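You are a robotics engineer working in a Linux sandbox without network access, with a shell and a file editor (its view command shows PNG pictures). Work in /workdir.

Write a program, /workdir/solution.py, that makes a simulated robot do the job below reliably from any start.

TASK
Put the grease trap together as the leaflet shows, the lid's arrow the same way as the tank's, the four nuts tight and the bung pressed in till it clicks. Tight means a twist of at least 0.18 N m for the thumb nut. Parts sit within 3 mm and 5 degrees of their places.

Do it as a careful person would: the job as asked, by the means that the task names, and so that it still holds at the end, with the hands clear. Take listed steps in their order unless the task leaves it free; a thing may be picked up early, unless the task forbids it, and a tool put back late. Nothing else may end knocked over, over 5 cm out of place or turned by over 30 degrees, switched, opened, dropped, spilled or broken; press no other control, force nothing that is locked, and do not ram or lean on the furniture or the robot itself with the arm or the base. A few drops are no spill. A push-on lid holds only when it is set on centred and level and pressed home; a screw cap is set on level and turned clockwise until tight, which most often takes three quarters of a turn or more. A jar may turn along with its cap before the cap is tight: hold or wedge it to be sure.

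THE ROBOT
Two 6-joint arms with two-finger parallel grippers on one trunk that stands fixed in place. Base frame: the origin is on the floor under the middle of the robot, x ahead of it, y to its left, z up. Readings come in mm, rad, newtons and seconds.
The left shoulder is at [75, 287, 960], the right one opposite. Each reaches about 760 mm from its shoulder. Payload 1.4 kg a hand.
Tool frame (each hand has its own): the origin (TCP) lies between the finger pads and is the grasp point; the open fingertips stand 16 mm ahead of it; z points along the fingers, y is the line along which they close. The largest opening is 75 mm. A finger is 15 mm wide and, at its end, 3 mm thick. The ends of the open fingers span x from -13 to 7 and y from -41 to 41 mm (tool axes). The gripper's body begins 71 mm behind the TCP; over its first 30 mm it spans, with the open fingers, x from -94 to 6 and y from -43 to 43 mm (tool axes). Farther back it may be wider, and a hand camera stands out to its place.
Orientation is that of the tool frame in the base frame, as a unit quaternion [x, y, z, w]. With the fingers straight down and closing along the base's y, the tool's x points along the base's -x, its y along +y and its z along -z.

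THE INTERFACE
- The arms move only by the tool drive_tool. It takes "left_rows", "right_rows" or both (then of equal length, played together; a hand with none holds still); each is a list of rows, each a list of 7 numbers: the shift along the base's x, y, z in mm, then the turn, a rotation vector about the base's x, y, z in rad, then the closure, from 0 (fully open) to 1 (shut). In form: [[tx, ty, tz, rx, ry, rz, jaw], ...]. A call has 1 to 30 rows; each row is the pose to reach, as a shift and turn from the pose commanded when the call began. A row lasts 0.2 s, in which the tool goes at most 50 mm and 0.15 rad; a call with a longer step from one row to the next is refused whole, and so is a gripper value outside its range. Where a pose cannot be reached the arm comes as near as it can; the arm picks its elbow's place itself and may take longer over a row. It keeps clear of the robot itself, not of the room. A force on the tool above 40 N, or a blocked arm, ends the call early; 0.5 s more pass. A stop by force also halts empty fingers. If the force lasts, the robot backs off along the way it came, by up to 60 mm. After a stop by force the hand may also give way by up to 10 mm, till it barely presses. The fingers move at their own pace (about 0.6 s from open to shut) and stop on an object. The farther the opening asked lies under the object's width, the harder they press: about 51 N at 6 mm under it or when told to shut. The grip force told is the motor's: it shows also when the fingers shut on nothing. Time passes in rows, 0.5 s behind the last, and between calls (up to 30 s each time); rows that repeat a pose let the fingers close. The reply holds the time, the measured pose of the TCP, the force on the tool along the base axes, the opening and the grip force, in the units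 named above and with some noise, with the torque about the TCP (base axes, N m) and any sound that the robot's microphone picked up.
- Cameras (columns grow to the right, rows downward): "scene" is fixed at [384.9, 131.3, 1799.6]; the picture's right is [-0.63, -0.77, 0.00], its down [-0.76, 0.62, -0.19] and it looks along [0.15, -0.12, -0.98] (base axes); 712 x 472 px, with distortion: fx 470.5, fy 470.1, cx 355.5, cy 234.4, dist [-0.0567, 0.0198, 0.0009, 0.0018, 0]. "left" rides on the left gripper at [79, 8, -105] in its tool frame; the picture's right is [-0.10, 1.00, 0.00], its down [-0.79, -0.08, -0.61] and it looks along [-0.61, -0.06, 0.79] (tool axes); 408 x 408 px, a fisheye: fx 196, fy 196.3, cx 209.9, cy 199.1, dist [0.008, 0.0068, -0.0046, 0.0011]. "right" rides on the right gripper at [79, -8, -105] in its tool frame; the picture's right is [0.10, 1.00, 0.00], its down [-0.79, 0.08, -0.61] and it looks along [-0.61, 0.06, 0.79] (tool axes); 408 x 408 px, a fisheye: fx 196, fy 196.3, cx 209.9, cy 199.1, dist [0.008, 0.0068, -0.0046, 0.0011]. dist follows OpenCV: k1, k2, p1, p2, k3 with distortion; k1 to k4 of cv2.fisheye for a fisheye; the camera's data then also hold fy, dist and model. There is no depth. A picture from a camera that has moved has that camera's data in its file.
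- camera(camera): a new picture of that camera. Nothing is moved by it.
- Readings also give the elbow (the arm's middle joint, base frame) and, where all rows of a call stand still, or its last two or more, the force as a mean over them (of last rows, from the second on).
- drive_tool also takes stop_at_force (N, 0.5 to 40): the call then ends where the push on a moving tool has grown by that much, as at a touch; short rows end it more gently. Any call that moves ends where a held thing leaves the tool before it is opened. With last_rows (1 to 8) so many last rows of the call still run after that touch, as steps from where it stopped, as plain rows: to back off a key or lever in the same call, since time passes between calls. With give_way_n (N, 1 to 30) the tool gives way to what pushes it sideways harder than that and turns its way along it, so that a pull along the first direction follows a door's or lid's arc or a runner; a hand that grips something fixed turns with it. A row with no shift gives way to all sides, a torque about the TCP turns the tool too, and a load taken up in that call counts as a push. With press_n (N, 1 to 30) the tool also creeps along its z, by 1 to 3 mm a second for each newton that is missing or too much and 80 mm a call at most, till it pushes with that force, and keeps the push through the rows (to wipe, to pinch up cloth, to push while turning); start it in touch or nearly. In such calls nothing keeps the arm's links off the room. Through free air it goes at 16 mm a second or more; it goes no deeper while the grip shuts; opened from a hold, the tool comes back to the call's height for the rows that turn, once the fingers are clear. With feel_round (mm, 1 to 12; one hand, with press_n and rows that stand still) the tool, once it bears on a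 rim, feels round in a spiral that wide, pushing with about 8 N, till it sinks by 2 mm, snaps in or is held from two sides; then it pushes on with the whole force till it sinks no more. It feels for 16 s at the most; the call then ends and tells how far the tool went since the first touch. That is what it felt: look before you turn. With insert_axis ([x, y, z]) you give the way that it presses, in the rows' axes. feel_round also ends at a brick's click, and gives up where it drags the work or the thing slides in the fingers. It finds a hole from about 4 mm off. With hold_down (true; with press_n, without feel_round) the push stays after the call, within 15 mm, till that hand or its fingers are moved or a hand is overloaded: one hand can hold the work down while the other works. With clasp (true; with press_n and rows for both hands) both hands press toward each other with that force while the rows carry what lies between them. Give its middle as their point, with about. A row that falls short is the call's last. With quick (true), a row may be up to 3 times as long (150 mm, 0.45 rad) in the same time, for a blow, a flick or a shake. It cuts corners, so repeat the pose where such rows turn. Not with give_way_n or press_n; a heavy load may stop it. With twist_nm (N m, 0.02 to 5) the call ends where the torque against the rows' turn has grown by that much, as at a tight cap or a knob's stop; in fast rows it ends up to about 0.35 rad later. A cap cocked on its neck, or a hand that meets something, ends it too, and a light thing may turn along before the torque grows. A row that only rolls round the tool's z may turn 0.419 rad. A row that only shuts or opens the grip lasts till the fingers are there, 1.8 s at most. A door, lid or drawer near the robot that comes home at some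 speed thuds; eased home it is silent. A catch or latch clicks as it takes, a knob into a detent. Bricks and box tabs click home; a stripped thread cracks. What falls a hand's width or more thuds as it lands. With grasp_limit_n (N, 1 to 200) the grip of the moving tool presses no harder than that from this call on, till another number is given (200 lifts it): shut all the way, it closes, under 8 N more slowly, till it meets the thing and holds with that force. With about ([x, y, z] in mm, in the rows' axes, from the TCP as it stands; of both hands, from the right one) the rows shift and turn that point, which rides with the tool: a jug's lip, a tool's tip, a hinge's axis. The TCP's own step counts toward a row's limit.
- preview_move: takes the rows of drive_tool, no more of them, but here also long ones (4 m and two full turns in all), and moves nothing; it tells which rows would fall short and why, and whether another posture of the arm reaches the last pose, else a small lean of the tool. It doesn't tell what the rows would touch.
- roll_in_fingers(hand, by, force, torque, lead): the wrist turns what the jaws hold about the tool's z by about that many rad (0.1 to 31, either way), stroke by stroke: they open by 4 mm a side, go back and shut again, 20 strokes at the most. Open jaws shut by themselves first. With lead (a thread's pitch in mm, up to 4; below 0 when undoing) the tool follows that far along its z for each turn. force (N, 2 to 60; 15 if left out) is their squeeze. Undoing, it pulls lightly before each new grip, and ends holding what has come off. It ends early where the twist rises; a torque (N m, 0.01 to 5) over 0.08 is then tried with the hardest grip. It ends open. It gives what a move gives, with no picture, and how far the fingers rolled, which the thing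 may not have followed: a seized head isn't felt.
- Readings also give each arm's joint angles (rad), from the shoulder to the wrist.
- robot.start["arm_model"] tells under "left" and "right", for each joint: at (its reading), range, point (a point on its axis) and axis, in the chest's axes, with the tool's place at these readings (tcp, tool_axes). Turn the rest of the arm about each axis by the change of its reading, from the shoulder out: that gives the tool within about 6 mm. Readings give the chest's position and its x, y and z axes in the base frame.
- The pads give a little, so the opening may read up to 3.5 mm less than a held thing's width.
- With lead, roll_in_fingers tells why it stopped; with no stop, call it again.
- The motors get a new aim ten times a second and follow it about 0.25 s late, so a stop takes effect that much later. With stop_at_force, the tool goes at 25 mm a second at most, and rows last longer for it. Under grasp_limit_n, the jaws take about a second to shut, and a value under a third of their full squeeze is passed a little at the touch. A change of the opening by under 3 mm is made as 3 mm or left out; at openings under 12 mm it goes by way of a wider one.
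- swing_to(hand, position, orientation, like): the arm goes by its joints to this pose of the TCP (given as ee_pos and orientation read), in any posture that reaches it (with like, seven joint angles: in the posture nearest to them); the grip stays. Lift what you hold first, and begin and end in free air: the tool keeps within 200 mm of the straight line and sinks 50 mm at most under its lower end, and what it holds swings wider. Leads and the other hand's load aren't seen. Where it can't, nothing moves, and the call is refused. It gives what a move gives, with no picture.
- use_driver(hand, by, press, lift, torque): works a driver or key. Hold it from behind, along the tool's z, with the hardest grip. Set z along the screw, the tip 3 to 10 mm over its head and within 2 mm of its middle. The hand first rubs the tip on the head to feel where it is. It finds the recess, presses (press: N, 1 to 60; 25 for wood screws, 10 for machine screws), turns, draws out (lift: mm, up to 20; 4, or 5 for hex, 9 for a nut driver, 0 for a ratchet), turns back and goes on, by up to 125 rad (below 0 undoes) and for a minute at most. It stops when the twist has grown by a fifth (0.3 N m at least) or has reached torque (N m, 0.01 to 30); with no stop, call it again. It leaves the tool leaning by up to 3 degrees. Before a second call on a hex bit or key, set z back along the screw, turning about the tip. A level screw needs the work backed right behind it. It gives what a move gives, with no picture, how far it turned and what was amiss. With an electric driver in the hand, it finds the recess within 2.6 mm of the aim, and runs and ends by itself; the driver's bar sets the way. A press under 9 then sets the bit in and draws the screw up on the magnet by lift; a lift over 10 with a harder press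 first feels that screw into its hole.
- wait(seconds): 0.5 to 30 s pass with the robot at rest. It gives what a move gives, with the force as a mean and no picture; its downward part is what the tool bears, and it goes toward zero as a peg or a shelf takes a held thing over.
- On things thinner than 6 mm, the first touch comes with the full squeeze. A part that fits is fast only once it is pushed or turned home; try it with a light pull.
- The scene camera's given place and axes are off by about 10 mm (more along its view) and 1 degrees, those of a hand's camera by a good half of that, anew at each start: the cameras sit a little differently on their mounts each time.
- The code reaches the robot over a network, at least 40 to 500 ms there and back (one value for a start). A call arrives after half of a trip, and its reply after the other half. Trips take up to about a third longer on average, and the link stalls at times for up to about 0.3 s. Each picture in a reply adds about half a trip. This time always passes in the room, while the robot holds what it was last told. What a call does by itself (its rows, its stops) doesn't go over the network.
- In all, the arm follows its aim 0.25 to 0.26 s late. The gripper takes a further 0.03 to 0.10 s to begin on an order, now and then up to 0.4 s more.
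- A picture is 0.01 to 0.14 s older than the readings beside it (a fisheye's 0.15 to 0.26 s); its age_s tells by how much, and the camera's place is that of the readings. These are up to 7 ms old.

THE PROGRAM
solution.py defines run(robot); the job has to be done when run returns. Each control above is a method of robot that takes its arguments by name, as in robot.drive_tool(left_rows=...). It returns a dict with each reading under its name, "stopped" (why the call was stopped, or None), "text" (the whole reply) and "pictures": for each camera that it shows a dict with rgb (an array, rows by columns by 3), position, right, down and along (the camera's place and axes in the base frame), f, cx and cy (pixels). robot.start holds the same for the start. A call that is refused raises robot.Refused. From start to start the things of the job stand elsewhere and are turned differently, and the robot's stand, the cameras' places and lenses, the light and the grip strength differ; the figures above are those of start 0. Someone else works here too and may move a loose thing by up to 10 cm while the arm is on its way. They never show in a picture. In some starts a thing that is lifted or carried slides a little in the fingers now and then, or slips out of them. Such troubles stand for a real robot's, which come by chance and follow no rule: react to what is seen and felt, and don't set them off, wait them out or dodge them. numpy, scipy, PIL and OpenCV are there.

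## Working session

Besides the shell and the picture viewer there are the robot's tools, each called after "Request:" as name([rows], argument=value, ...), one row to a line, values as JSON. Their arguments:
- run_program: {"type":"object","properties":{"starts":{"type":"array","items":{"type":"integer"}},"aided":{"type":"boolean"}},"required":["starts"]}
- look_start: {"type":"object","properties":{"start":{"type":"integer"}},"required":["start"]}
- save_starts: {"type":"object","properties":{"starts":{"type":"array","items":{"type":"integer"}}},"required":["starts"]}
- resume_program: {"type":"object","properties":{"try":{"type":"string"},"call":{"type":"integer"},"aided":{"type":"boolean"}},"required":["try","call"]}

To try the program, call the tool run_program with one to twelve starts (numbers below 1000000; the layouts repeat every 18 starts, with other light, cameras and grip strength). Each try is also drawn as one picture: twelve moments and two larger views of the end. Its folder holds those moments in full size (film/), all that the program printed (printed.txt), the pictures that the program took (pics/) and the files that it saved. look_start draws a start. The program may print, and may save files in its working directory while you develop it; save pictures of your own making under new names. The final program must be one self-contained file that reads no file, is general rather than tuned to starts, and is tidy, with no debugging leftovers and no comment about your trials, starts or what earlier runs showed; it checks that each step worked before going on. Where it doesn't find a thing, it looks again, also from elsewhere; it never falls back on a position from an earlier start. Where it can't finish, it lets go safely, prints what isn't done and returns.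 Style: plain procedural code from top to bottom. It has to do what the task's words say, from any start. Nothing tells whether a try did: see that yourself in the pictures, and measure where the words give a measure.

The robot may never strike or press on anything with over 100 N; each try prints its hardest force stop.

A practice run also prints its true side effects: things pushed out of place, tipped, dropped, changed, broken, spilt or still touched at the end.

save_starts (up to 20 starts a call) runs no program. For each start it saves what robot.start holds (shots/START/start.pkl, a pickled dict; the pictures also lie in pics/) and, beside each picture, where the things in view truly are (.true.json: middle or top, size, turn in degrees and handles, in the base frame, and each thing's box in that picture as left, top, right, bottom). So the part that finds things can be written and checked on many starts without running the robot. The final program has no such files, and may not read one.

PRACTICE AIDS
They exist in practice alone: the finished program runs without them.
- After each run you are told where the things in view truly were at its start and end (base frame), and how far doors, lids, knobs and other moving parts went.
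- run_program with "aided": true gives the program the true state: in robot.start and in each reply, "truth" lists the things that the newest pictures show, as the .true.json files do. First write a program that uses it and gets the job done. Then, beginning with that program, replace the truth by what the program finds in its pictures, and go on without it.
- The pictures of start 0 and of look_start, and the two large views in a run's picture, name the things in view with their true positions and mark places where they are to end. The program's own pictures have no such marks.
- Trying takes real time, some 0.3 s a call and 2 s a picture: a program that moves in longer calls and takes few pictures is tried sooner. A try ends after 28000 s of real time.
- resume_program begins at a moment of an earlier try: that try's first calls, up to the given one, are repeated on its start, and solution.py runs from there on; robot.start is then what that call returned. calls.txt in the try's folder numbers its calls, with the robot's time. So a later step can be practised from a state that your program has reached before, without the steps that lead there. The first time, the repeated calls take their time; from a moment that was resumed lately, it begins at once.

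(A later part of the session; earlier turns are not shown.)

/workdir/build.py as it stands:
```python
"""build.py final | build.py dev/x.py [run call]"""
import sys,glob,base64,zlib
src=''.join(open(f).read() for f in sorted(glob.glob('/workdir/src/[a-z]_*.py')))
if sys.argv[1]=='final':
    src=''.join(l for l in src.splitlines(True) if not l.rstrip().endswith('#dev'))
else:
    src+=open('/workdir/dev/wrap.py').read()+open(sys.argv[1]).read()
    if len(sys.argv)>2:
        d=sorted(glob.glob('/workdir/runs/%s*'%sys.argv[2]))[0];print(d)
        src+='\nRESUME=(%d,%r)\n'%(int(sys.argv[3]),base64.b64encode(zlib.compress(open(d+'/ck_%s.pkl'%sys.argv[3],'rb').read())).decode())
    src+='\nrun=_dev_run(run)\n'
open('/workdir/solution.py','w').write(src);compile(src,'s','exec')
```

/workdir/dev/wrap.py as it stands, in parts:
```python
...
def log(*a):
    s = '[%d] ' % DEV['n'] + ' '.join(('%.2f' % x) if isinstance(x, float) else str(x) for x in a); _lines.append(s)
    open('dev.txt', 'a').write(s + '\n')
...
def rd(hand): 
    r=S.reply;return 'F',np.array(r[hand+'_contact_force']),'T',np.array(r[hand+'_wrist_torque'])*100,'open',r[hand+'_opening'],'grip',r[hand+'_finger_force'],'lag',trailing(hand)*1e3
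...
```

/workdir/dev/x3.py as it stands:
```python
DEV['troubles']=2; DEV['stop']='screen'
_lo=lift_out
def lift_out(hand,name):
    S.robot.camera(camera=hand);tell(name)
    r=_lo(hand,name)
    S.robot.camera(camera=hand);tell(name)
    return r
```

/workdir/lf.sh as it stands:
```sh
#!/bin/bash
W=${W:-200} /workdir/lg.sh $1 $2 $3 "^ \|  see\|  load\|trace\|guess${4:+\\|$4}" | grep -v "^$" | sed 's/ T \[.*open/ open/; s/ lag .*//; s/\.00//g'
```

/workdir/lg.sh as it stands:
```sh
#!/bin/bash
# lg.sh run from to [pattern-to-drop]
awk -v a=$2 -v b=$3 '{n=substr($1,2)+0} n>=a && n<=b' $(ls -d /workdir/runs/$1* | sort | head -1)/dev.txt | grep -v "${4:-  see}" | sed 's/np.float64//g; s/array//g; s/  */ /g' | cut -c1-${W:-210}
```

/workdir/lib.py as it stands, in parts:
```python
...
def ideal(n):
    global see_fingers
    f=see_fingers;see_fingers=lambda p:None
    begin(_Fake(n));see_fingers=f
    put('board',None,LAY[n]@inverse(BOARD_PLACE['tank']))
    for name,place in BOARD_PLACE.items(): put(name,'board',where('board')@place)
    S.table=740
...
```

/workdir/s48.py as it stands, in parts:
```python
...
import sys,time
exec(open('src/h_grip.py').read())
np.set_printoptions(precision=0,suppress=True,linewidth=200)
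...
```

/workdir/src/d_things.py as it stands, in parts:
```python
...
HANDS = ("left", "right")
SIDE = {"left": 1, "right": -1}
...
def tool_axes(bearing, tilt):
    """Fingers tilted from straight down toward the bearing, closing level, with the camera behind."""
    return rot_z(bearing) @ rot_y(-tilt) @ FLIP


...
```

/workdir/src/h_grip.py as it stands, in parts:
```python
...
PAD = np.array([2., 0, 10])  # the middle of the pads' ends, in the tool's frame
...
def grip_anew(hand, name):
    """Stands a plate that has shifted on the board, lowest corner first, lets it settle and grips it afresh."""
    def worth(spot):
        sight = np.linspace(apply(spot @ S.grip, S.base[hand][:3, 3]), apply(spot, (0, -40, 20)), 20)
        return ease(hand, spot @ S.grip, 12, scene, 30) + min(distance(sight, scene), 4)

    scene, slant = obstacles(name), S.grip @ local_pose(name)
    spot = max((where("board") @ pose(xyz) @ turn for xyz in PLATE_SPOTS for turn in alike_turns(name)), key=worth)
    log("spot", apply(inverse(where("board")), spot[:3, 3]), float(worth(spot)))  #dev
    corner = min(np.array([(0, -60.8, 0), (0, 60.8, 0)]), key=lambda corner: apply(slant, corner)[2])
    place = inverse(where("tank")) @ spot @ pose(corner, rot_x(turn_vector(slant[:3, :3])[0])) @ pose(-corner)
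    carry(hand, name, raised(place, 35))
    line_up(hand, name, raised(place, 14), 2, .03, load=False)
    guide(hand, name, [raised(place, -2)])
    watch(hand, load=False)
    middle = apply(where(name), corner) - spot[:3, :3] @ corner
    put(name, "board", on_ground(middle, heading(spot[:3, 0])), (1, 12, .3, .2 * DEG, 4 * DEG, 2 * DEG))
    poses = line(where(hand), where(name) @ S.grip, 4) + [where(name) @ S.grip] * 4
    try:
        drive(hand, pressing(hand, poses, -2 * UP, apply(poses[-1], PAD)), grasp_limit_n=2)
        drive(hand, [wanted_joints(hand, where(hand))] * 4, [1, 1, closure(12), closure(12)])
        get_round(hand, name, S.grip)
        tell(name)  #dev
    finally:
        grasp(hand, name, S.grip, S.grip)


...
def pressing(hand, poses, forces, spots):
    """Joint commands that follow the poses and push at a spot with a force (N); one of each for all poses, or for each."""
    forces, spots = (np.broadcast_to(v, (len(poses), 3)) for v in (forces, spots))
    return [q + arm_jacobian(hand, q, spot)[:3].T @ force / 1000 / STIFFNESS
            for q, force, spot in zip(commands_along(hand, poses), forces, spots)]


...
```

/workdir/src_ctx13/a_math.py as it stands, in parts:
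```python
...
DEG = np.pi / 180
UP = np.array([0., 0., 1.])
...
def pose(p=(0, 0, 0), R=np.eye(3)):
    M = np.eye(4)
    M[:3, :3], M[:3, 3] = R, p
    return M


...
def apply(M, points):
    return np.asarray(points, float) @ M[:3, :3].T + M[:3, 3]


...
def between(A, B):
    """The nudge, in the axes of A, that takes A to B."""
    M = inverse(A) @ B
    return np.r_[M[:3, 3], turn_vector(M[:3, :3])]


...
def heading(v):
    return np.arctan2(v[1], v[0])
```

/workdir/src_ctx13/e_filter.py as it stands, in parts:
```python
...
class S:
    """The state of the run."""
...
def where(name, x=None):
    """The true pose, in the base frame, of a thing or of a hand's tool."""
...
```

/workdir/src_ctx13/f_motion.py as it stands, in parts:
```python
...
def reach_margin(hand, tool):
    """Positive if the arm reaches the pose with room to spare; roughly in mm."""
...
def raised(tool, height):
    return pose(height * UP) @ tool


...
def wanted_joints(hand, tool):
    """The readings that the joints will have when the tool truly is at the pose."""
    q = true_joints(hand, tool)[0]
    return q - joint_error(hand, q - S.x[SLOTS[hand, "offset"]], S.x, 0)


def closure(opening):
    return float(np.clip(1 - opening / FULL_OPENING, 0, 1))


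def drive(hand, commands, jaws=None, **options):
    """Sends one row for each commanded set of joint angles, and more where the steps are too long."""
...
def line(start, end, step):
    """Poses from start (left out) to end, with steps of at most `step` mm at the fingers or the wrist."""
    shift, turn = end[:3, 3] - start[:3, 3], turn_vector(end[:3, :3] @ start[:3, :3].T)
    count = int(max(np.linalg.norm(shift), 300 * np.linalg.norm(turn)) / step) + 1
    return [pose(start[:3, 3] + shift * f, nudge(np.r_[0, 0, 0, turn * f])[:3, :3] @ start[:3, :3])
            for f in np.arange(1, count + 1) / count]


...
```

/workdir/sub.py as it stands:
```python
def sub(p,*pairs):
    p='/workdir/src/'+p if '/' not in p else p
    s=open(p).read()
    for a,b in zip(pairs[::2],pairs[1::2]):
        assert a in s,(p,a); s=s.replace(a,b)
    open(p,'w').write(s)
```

View /workdir/v/a.png

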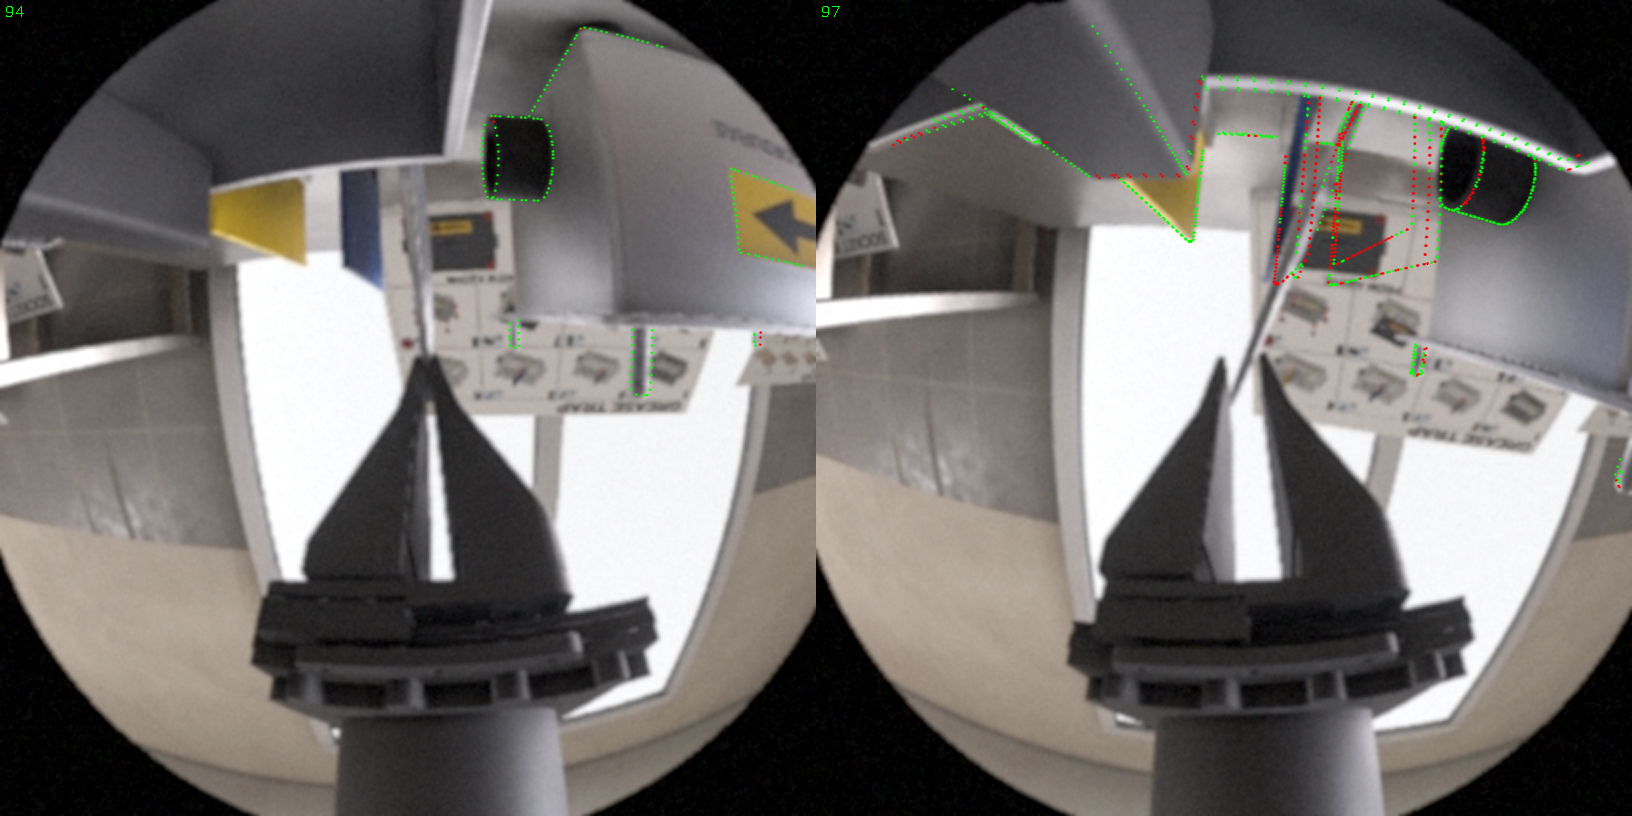

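```bash
cd /workdir && python3 - <<'E'
from sub import sub
sub('h_grip.py','''    poses = line(where(hand), where(name) @ S.grip, 4) + [where(name) @ S.grip] * 4
    try:
        drive(hand, pressing(hand, poses, -2 * UP, apply(poses[-1], PAD)), grasp_limit_n=2)
        drive(hand, [wanted_joints(hand, where(hand))] * 4, [1, 1, closure(12), closure(12)])
''','''    tool = where(name) @ S.grip
    try:
        for _ in range(6):
            step = raised(tool, max(where(hand)[2, 3] - tool[2, 3] - 10, 0))
            poses = line(where(hand), step, 4) + [step] * 3
            drive(hand, pressing(hand, poses, -2 * UP, apply(step, PAD)), grasp_limit_n=2)
            log("slack", between(tool, where(hand)) * (1, 1, 1, 57, 57, 57), float(where(hand)[2, 3] - tool[2, 3]), *rd(hand))  #dev
            if where(hand)[2, 3] < tool[2, 3] + 3:
                break
        drive(hand, [wanted_joints(hand, where(hand))] * 4, [1, 1, closure(12), closure(12)])
''')
E
python3 build.py dev/x3.py 063_start187 67
```

```text
/workdir/runs/063_start187
```

Request:
resume_program(try="063_start187", call=67, aided=true)

```text
start 187: the program ran to its end; ended at 194 s after 85 calls; force stops 0; side effects: gt screen is still touched; picture: runs/066_start187/film.png
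truly, at the start (base frame, mm): grease trap tank middle [451.0, 395.0, 818.0], turned -43.0 degrees; perforated screen middle [679.0, 215.0, 797.0], turned -43.0 degrees; arched baffle middle [606.0, 283.0, 798.0], turned -43.0 degrees; low weir middle [643.0, 249.0, 788.0], turned -43.0 degrees; crumb strainer middle [528.0, 163.0, 798.0], turned 47.0 degrees; outlet pipe middle [609.0, 88.0, 792.0], turned -43.0 degrees; trap lid middle [230.0, 543.0, 768.0], turned 47.0 degrees; thumb nut middle [259.0, 372.0, 761.0], turned -43.0 degrees; thumb nut middle [303.0, 332.0, 761.0], turned -43.0 degrees; thumb nut middle [347.0, 291.0, 761.0], turned -43.0 degrees; thumb nut middle [391.0, 250.0, 761.0], turned -43.0 degrees; inspection bung middle [435.0, 209.0, 765.0], turned -43.0 degrees; white parts board middle [422.0, 364.0, 754.0], turned -43.0 degrees; tart middle [200.0, 741.0, 754.0], turned -168.0 degrees; grease trap leaflet middle [651.0, 618.0, 873.0], turned -32.0 degrees
truly, at the end (base frame, mm): grease trap tank middle [451.0, 395.0, 818.0], turned -43.0 degrees; perforated screen middle [428.0, 413.0, 901.0], turned -42.0 degrees; arched baffle middle [606.0, 283.0, 798.0], turned -43.0 degrees; low weir middle [643.0, 249.0, 788.0], turned -43.0 degrees; crumb strainer middle [527.0, 161.0, 798.0], turned 49.0 degrees; outlet pipe middle [609.0, 88.0, 792.0], turned -43.0 degrees; trap lid middle [230.0, 543.0, 768.0], turned 47.0 degrees; thumb nut middle [303.0, 332.0, 761.0], turned -43.0 degrees; thumb nut middle [347.0, 291.0, 761.0], turned -43.0 degrees; thumb nut middle [391.0, 250.0, 761.0], turned -43.0 degrees; inspection bung middle [435.0, 209.0, 765.0], turned -43.0 degrees; white parts board middle [422.0, 364.0, 754.0],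 turned -43.0 degrees; grease trap leaflet middle [651.0, 618.0, 873.0], turned -32.0 degrees; tart middle [200.0, 741.0, 754.0], turned -168.0 degrees
screen: the screen does not enter its slot
screen: the screen does not enter its slot
EXC SystemExit()
```

```bash
cd /workdir && ./lf.sh 066_start187 90 200 "holds\|plan" | cut -c1-170; python3 build.py dev/x3.py 057_start140 79
```

```text
[94] truth screen [164.7 -3.6 24. ] yaw 4 tilt 35 | belief [164.3 10.9 37.9] yaw 1.2 tilt 3.2
[95] slack [-52.8 -4.5 -28.1 0.3 -2.1 -1.3] 59.73 F [-3.4 0.9 5.6] open 3 grip 4.80
[96] slack [-52.7 -4.7 -27.9 0.3 -2.1 -1.3] 59.62 F [ 0.1 -1.5 5.2] open 3 grip 4.70
[97] slack [-52.8 -4.2 -27. 0.2 -2.2 -1.7] 59.24 F [-1.3 -1.1 6. ] open 3 grip 4.70
[98] slack [-52.8 -3.6 -27. 0.1 -2.1 -1.7] 59.25 F [-2.8 -0.3 4.9] open 3 grip 5.10
[99] slack [-47.2 -0.7 -27.1 0. -0.9 -0.1] 54.39 F [-1.7 -1.6 3.4] open 3 grip 4.10
[100] slack [-41.7 -0.2 -24.2 0.1 -0.5 -0.2] 48.20 F [-2.5 -0.5 4.3] open 3 grip 4.20
[102] closing in [-54.2 -1.2 -1.8 -1.2 -0.4 -0.6] F [-0.8 0.2 0.4] open 12 grip 0.10
[107] closing in [-2.8 -2.7 0.4 -1.6 1.4 -0.3] F [-1. 1.3 1.2] open 12 grip 0
[112] closing in [-0.7 -0.9 0.2 -1.7 1.4 0.6] F [-0.5 0.8 0.3] open 12 grip 0.10
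[116] closed in [-0.5 -1.4 -0.3 -1.6 1.4 0.5]
[116] truth screen [164.6 -28.4 0. ] yaw -2 tilt 0 | belief [164.7 -15.3 0.2] yaw -1.9 tilt 0.4
[117] shut F [ 0.6 0.1 -0.3] open 2.50 grip 55.80
[118] truth screen [164.6 -28.4 0. ] yaw -1 tilt 1 | belief [165. -15.5 0.2] yaw -0.7 tilt 1.0
[119] lifted 0 24.26 [ 0.8 0.8 2.2 -0. -0.1 -0.2] F [ 1.2 -0.3 -2.7] open 2.50 grip 56.40
[120] truth screen [164.6 -28.4 24. ] yaw -1 tilt 1 | belief [164.2 -13.9 24.4] yaw -0.6 tilt 0.9
[123] SEEMS [ 0. -1.9 -6. -0.8 0.5 0.1]
[125] SEEMS [ 0.1 1.1 -8.5 0.5 0.4 0.2]
[127] SLID [ 0.1 -0.2 -7.9 -0.1 0.4 0.2]
[127] truth screen [-21.9 -19. 153. ] yaw 0 tilt 9 | belief [-21.2 -3.7 147.3] yaw -0.1 tilt 9.5
[127] truth screen [-21.9 -19. 153. ] yaw 0 tilt 9 | belief [-21.2 -3.7 147.3] yaw -0.1 tilt 9.5
[129] truth screen [-35.3 -19.3 136. ] yaw 0 tilt 10 | belief [-35. -3.4 130.1] yaw 0.1 tilt 9.9
[135] truth screen [-30.5 -2.5 105. ] yaw 1 tilt 3 | belief [-30.4 13.6 98.3] yaw 1.2 tilt 4.0
[135] in slot [ 7.6 -43.5 76.8 4.9 76.2 84. ] F [0.1 0. 3.3] open 2.50 grip 56.40
[135] TROUBLE screen the screen does not enter its slot
[135] == trouble screen t=169 real=69
[139] truth screen [-34.8 -22.8 154. ] yaw 0 tilt 8 | belief [-35. -6. 148.9] yaw -0.0 tilt 9.8
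[141] truth screen [-32.6 -22.2 131. ] yaw -1 tilt 8 | belief [-33.4 -5.1 126.2] yaw -0.3 tilt 9.2
[146] truth screen [-33.9 -19.3 132. ] yaw -1 tilt 8 | belief [-34. -2.1 126.6] yaw -0.3 tilt 9.8
[152] truth screen [-29.1 -2.5 104. ] yaw 1 tilt 3 | belief [-29.2 13.8 98. ] yaw 0.9 tilt 4.0
[152] in slot [ 8.6 -43.4 76.6 6.4 76.4 83.6] F [2.5 1.4 1.4] open 2.50 grip 56.80
[152] TROUBLE screen the screen does not enter its slot
[152] == trouble screen t=193 real=90
[152] EXC Traceback (most recent call last):
[152] end real=90
/workdir/runs/057_start140
```

Request:
resume_program(try="057_start140", call=79, aided=true)

```text
start 140: the program ran to its end; ended at 206 s after 73 calls; force stops 0; side effects: gt screen is still touched; picture: runs/067_start140/film.png
truly, at the start (base frame, mm): grease trap tank middle [472.0, 393.0, 818.0], turned -37.0 degrees; perforated screen middle [719.0, 240.0, 797.0], turned -37.0 degrees; arched baffle middle [638.0, 299.0, 798.0], turned -37.0 degrees; low weir middle [679.0, 270.0, 788.0], turned -37.0 degrees; crumb strainer middle [575.0, 171.0, 798.0], turned 53.0 degrees; outlet pipe middle [663.0, 106.0, 792.0], turned -37.0 degrees; trap lid middle [236.0, 516.0, 768.0], turned 53.0 degrees; thumb nut middle [284.0, 350.0, 761.0], turned -37.0 degrees; thumb nut middle [332.0, 314.0, 761.0], turned -37.0 degrees; thumb nut middle [380.0, 278.0, 761.0], turned -37.0 degrees; thumb nut middle [428.0, 242.0, 761.0], turned -37.0 degrees; inspection bung middle [476.0, 207.0, 765.0], turned -37.0 degrees; white parts board middle [447.0, 360.0, 754.0], turned -37.0 degrees; tart middle [200.0, 741.0, 754.0], turned -168.0 degrees; grease trap leaflet middle [646.0, 622.0, 873.0], turned -40.0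 degrees
truly, at the end (base frame, mm): grease trap tank middle [472.0, 393.0, 818.0], turned -37.0 degrees; perforated screen middle [437.0, 401.0, 909.0], turned -37.0 degrees; arched baffle middle [638.0, 299.0, 798.0], turned -37.0 degrees; low weir middle [679.0, 269.0, 788.0], turned -37.0 degrees; crumb strainer middle [570.0, 172.0, 798.0], turned 54.0 degrees; outlet pipe middle [663.0, 106.0, 792.0], turned -37.0 degrees; trap lid middle [236.0, 516.0, 768.0], turned 53.0 degrees; thumb nut middle [380.0, 278.0, 761.0], turned -37.0 degrees; thumb nut middle [428.0, 242.0, 761.0], turned -37.0 degrees; inspection bung middle [476.0, 207.0, 765.0], turned -37.0 degrees; white parts board middle [447.0, 360.0, 754.0], turned -37.0 degrees; grease trap leaflet middle [646.0, 622.0, 873.0], turned -40.0 degrees
screen: the screen does not enter its slot
screen: the screen does not enter its slot
EXC SystemExit()
```

```bash
cd /workdir && ./lf.sh 067_start140 0 300 "holds\|plan" | cut -c1-170
```

```text
[80] spot [154. 35. 0.] 9.05
[83] truth screen [149.2 14.7 52. ] yaw 1 tilt 37 | belief [151.2 33.5 60.6] yaw -0.2 tilt 40.3
[85] truth screen [149.2 14.7 34. ] yaw 1 tilt 37 | belief [151.9 34.3 41.2] yaw -0.3 tilt 39.9
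[87] truth screen [151.6 16.5 35. ] yaw 1 tilt 36 | belief [153.3 36.1 42.7] yaw -0.4 tilt 39.5
[89] truth screen [152.4 17.1 25. ] yaw 2 tilt 36 | belief [155.6 37.3 33.7] yaw 0.2 tilt 39.1
[90] slack [-27.6 3.5 -10. 0.4 1.7 2.7] 29.16 F [ 2.1 -0.6 -1.2] open 2.90 grip 5.30
[91] slack [-16.7 0.3 -6.6 0.2 0.1 0. ] 17.83 F [-1.9 0.4 4.7] open 2.90 grip 5.90
[92] slack [-16.1 -5. -4.4 0.6 -0.4 -1. ] 16.73 F [-2. -1.4 5.3] open 3.20 grip 5.70
[93] slack [-16.1 -5.5 -4.3 0.7 -0.5 -1.6] 16.67 F [-0.3 -1.3 5.2] open 3.20 grip 6.10
[94] slack [-16. -5.6 -4.3 0.7 -0.6 -1.9] 16.61 F [-0.2 -0.7 4.5] open 3.40 grip 6.10
[95] slack [-15.9 -5.4 -4.1 0.5 -0.6 -2. ] 16.36 F [-1.6 0.3 6. ] open 3.40 grip 5.70
[97] closing in [-15.8 -4.6 -8.6 1.7 -1. -1.7] F [ 1.1 -1.1 -0.5] open 12.40 grip 0.70
[102] closing in [ 4. -1.7 -13.8 1.6 0.2 -0.8] F [ 0.9 -0.7 -1.9] open 12.40 grip 0.10
[105] closing in [0.1 0.4 0.5 0.3 0.6 0.2] F [-1.1 0.4 0.9] open 12.40 grip 0
[105] closed in [0.1 0.4 0.5 0.3 0.6 0.2]
[105] truth screen [154. -6.7 0. ] yaw -1 tilt 10 | belief [156. 11.7 -0.1] yaw 1.2 tilt 1.1
[106] shut F [-1.2 0. 0.8] open 2.40 grip 53.80
[107] truth screen [154.8 -6. 0. ] yaw 1 tilt 1 | belief [155.7 12. 0.1] yaw 0.9 tilt 0.4
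[108] lifted 0 23.75 [ 2.4 -1.6 -0.3 0.1 0. 0.1] F [ 0. 0.5 -4.1] open 2.40 grip 53.50
[109] truth screen [154.8 -6. 23. ] yaw 1 tilt 1 | belief [157.3 11. 23.8] yaw 0.9 tilt 0.4
[112] SEEMS [ 0.9 0.4 -5.9 0.4 0.6 0.4]
[114] SLID [ 0.7 0.1 -5.3 0. 0.6 0.5]
[114] truth screen [-49.7 -23.7 156. ] yaw 0 tilt 10 | belief [-47.7 -2.9 154.8] yaw 0.1 tilt 10.0
[114] truth screen [-49.7 -23.7 156. ] yaw 0 tilt 10 | belief [-47.7 -2.9 154.8] yaw 0.1 tilt 10.0
[116] truth screen [-41.1 -23.5 128. ] yaw 0 tilt 10 | belief [-38.7 -3.8 127.1] yaw 0.2 tilt 9.7
[118] truth screen [-38.1 -22.5 131. ] yaw 0 tilt 10 | belief [-35.1 -3.7 130.2] yaw -0.2 tilt 10.2
[124] truth screen [-33. -11.1 113. ] yaw 1 tilt 3 | belief [-30.4 10.2 111.4] yaw 1.9 tilt 5.3
[124] in slot [ 9.7 -46.5 89.5 5.1 73.2 97.7] F [-1.7 -0.1 8.2] open 2.50 grip 54.60
[124] TROUBLE screen the screen does not enter its slot
[124] == trouble screen t=173 real=98
[128] truth screen [-38.3 -23.9 153. ] yaw 0 tilt 6 | belief [-36.9 -1. 152.7] yaw 0.0 tilt 9.7
[130] SEEMS [ 1.2 1.1 -4.7 0.7 -0.2 0.2]
[132] SLID [ 1.2 0.5 -3. 0.3 -0.1 0.2]
[132] truth screen [-50.1 -26.5 136. ] yaw 0 tilt 6 | belief [-47.4 -4. 133.1] yaw 0.3 tilt 9.7
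[132] truth screen [-50.1 -26.5 136. ] yaw 0 tilt 6 | belief [-47.4 -4. 133.1] yaw 0.3 tilt 9.7
[137] truth screen [-39.9 -25.1 133. ] yaw -1 tilt 6 | belief [-36.4 -2.3 129.7] yaw -0.4 tilt 9.4
[142] truth screen [-39.1 -24.5 133. ] yaw -1 tilt 6 | belief [-36.3 -1.8 130.3] yaw -0.3 tilt 9.5
[146] truth screen [-39.1 -24.5 132. ] yaw -1 tilt 6 | belief [-35.5 -2.2 129.2] yaw -0.4 tilt 9.6
[152] truth screen [-32.8 -14.7 112. ] yaw 0 tilt 3 | belief [-30. 7.8 107.2] yaw 1.0 tilt 4.9
[152] in slot [ 9.1 -49.4 85.8 6.5 70.4 92.9] F [-1.9 -0.5 7. ] open 2.40 grip 54
[152] TROUBLE screen the screen does not enter its slot
[152] == trouble screen t=206 real=125
[152] EXC Traceback (most recent call last):
<run_path>.Trouble: the screen does not enter its slot
During handling of the above exception, another exception occurred:
Traceback (most recent call last):
SystemExit
[152] end real=125
```

```bash
cd /workdir && cat > s65.py <<'E'
from lib import *
import sys
log=lambda *a:None
import lib; lib.log=log
for n in range(18):
    ideal(n); T=where('tank')
    print(n,T[:2,3].round(),round(heading(T[:3,0])/DEG),end=' ')
    for hand in HANDS:
        other=HANDS[hand=='left']; middle=apply(T,(0,0,210)); r=[]
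        for back in (0,100,200,300):
            eye=apply(T,(230*SIDE[hand],-back,270)); 
            m=[]
            for turn in (-30,30):
                axes=tool_axes(heading(middle-eye)+turn*DEG,50*DEG)
                m.append(round(reach_margin(other,pose(eye-axes@S.base[other][:3,3],axes))))
            r.append('%4d/%4d'%tuple(m))
        print('|',hand,*r,end=' ')
    print()
E
python3 s65.py; cat src/g_survey.py | sed -n 168,202p
```

```text
0 [565. -80.] -93 | left   -8/-139   81/   3  157/ 105   96/  75 | right  -96/ -45   22/  40  113/ 116  147/ 158 
1 [463. 373.] -46 | left -249/-290 -151/-184  -61/ -78   26/  18 | right  -79/ 118   21/ 132   13/  38  -76/ -59 
2 [470. 382.] -41 | left -280/-321 -181/-218  -90/-113   -2/ -17 | right  -61/ 127   49/ 126   11/  33  -63/ -59 
3 [480. 370.] -51 | left -238/-280 -142/-172  -53/ -65   34/  30 | right  -97/  93    4/ 161   40/  67  -54/ -29 
4 [446. 362.] -46 | left -231/-273 -134/-167  -44/ -61   43/  33 | right  -76/ 131   16/ 113   -8/  19  -93/ -78 
5 [561. -44.] -90 | left  -15/-135   74/   5  151/ 111  105/  85 | right -101/ -23   43/  61  131/ 135  123/ 134 
6 [584. -67.] -95 | left  -15/-127   73/  19  149/ 125  109/  92 | right -108/ -64   -4/  24   97/ 103  155/ 172 
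7 [451. 395.] -43 | left -268/-310 -169/-204  -78/ -98   10/  -1 | right  -81/ 119   14/ 128    7/  34  -82/ -63 
8 [491. 412.] -50 | left -278/-320 -181/-210  -90/-102   -2/  -6 | right -121/  64  -13/ 148   49/ 101  -23/   5 
9 [569. -61.] -93 | left  -11/-132   77/  14  154/ 118  102/  83 | right -104/ -43   23/  42  114/ 119  139/ 153 
10 [462. 369.] -41 | left -268/-309 -168/-206  -76/-102   11/  -6 | right  -56/ 138   53/ 112   -2/  20  -67/ -69 
11 [445. -15.] -87 | left   71/ -88  152/  47  103/  80    8/  -5 | right  -37/  89  107/ 161   86/ 101   25/  23 
12 [466. 373.] -50 | left -236/-277 -140/-169  -50/ -63   37/  32 | right  -95/ 101    0/ 149   27/  56  -66/ -40 
13 [452. 374.] -43 | left -256/-297 -157/-193  -66/ -88   21/   8 | right  -70/ 132   29/ 114   -5/  21  -84/ -75 
14 [472. 393.] -37 | left -306/-346 -205/-245 -114/-142  -27/ -47 | right  -49/ 133   68/ 121   12/  30  -51/ -55 
15 [451. 365.] -46 | left -236/-277 -138/-171  -48/ -65   38/  30 | right  -76/ 128   18/ 118   -2/  24  -89/ -73 
16 [489. 391.] -48 | left -269/-313 -172/-204  -81/ -96    7/   0 | right  -97/  87   12/ 168   49/  76  -43/ -21 
17 [450. 365.] -42 | left -252/-293 -154/-190  -63/ -85   23/  10 | right  -61/ 141   41/ 104  -11/  11  -79/ -82 
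def search(picture, name, radius, rival=None):
    """Searches a picture for a thing round its last known place, and notes it where it fits better than the rival."""
    least, lowest = (max(GOOD_MATCH, rival["match"] + .1), rival["score"]) if rival else (GOOD_MATCH, 0)
    guesses = [] if name in SLOT_X else scan(picture, name, radius)
    return best_guess(picture, name, "board", guesses, (3, 3, .7, .005, .005, .04), least, lowest)


def find(picture, name):
    """Like see, but a thing that fits poorly where it was is searched for round there."""
    fit = try_fit(picture, name)[0]
    if fit and fit["match"] < GOOD_MATCH and S.parent[name] == "board" and search(picture, name, 130, fit):
        return True
    return see(picture, name)


def seek(hand, name):
    """Looks for a thing from above, from several places, and last with the scene camera."""
    centre = where(name)[:3, 3] * (1, 1, 0) + (S.table + 270) * UP
    bearing = heading(centre - shoulder(hand))
    for shift, turn in [((-40, 0), 0), ((-60, 90), -.5), ((-60, -90), .5), ((-160, 0), 0), (None, 0)]:
        if shift is None:
            park(hand)
            picture = snapshot("scene")
        else:
            spot = centre + rot_z(bearing) @ (*shift, 0)
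            outward = (spot - shoulder(hand)) * (1, 1, 0)
            spot += unit(outward) * (np.clip(np.linalg.norm(outward), 250, 560) - np.linalg.norm(outward))
            travel(hand, leaned_into_reach(hand, pose(spot, tool_axes(bearing + turn, 30 * DEG))))
            picture = snapshot(hand)
        see_kit(picture)
        if name != "tank":
            find(picture, "tank")
        if see(picture, name, least=GOOD_MATCH - .1 * (name in SLOT_X)) or search(picture, name, 160 if shift else 300):
            return
    raise Trouble(f"the {name} is not to be seen")
```

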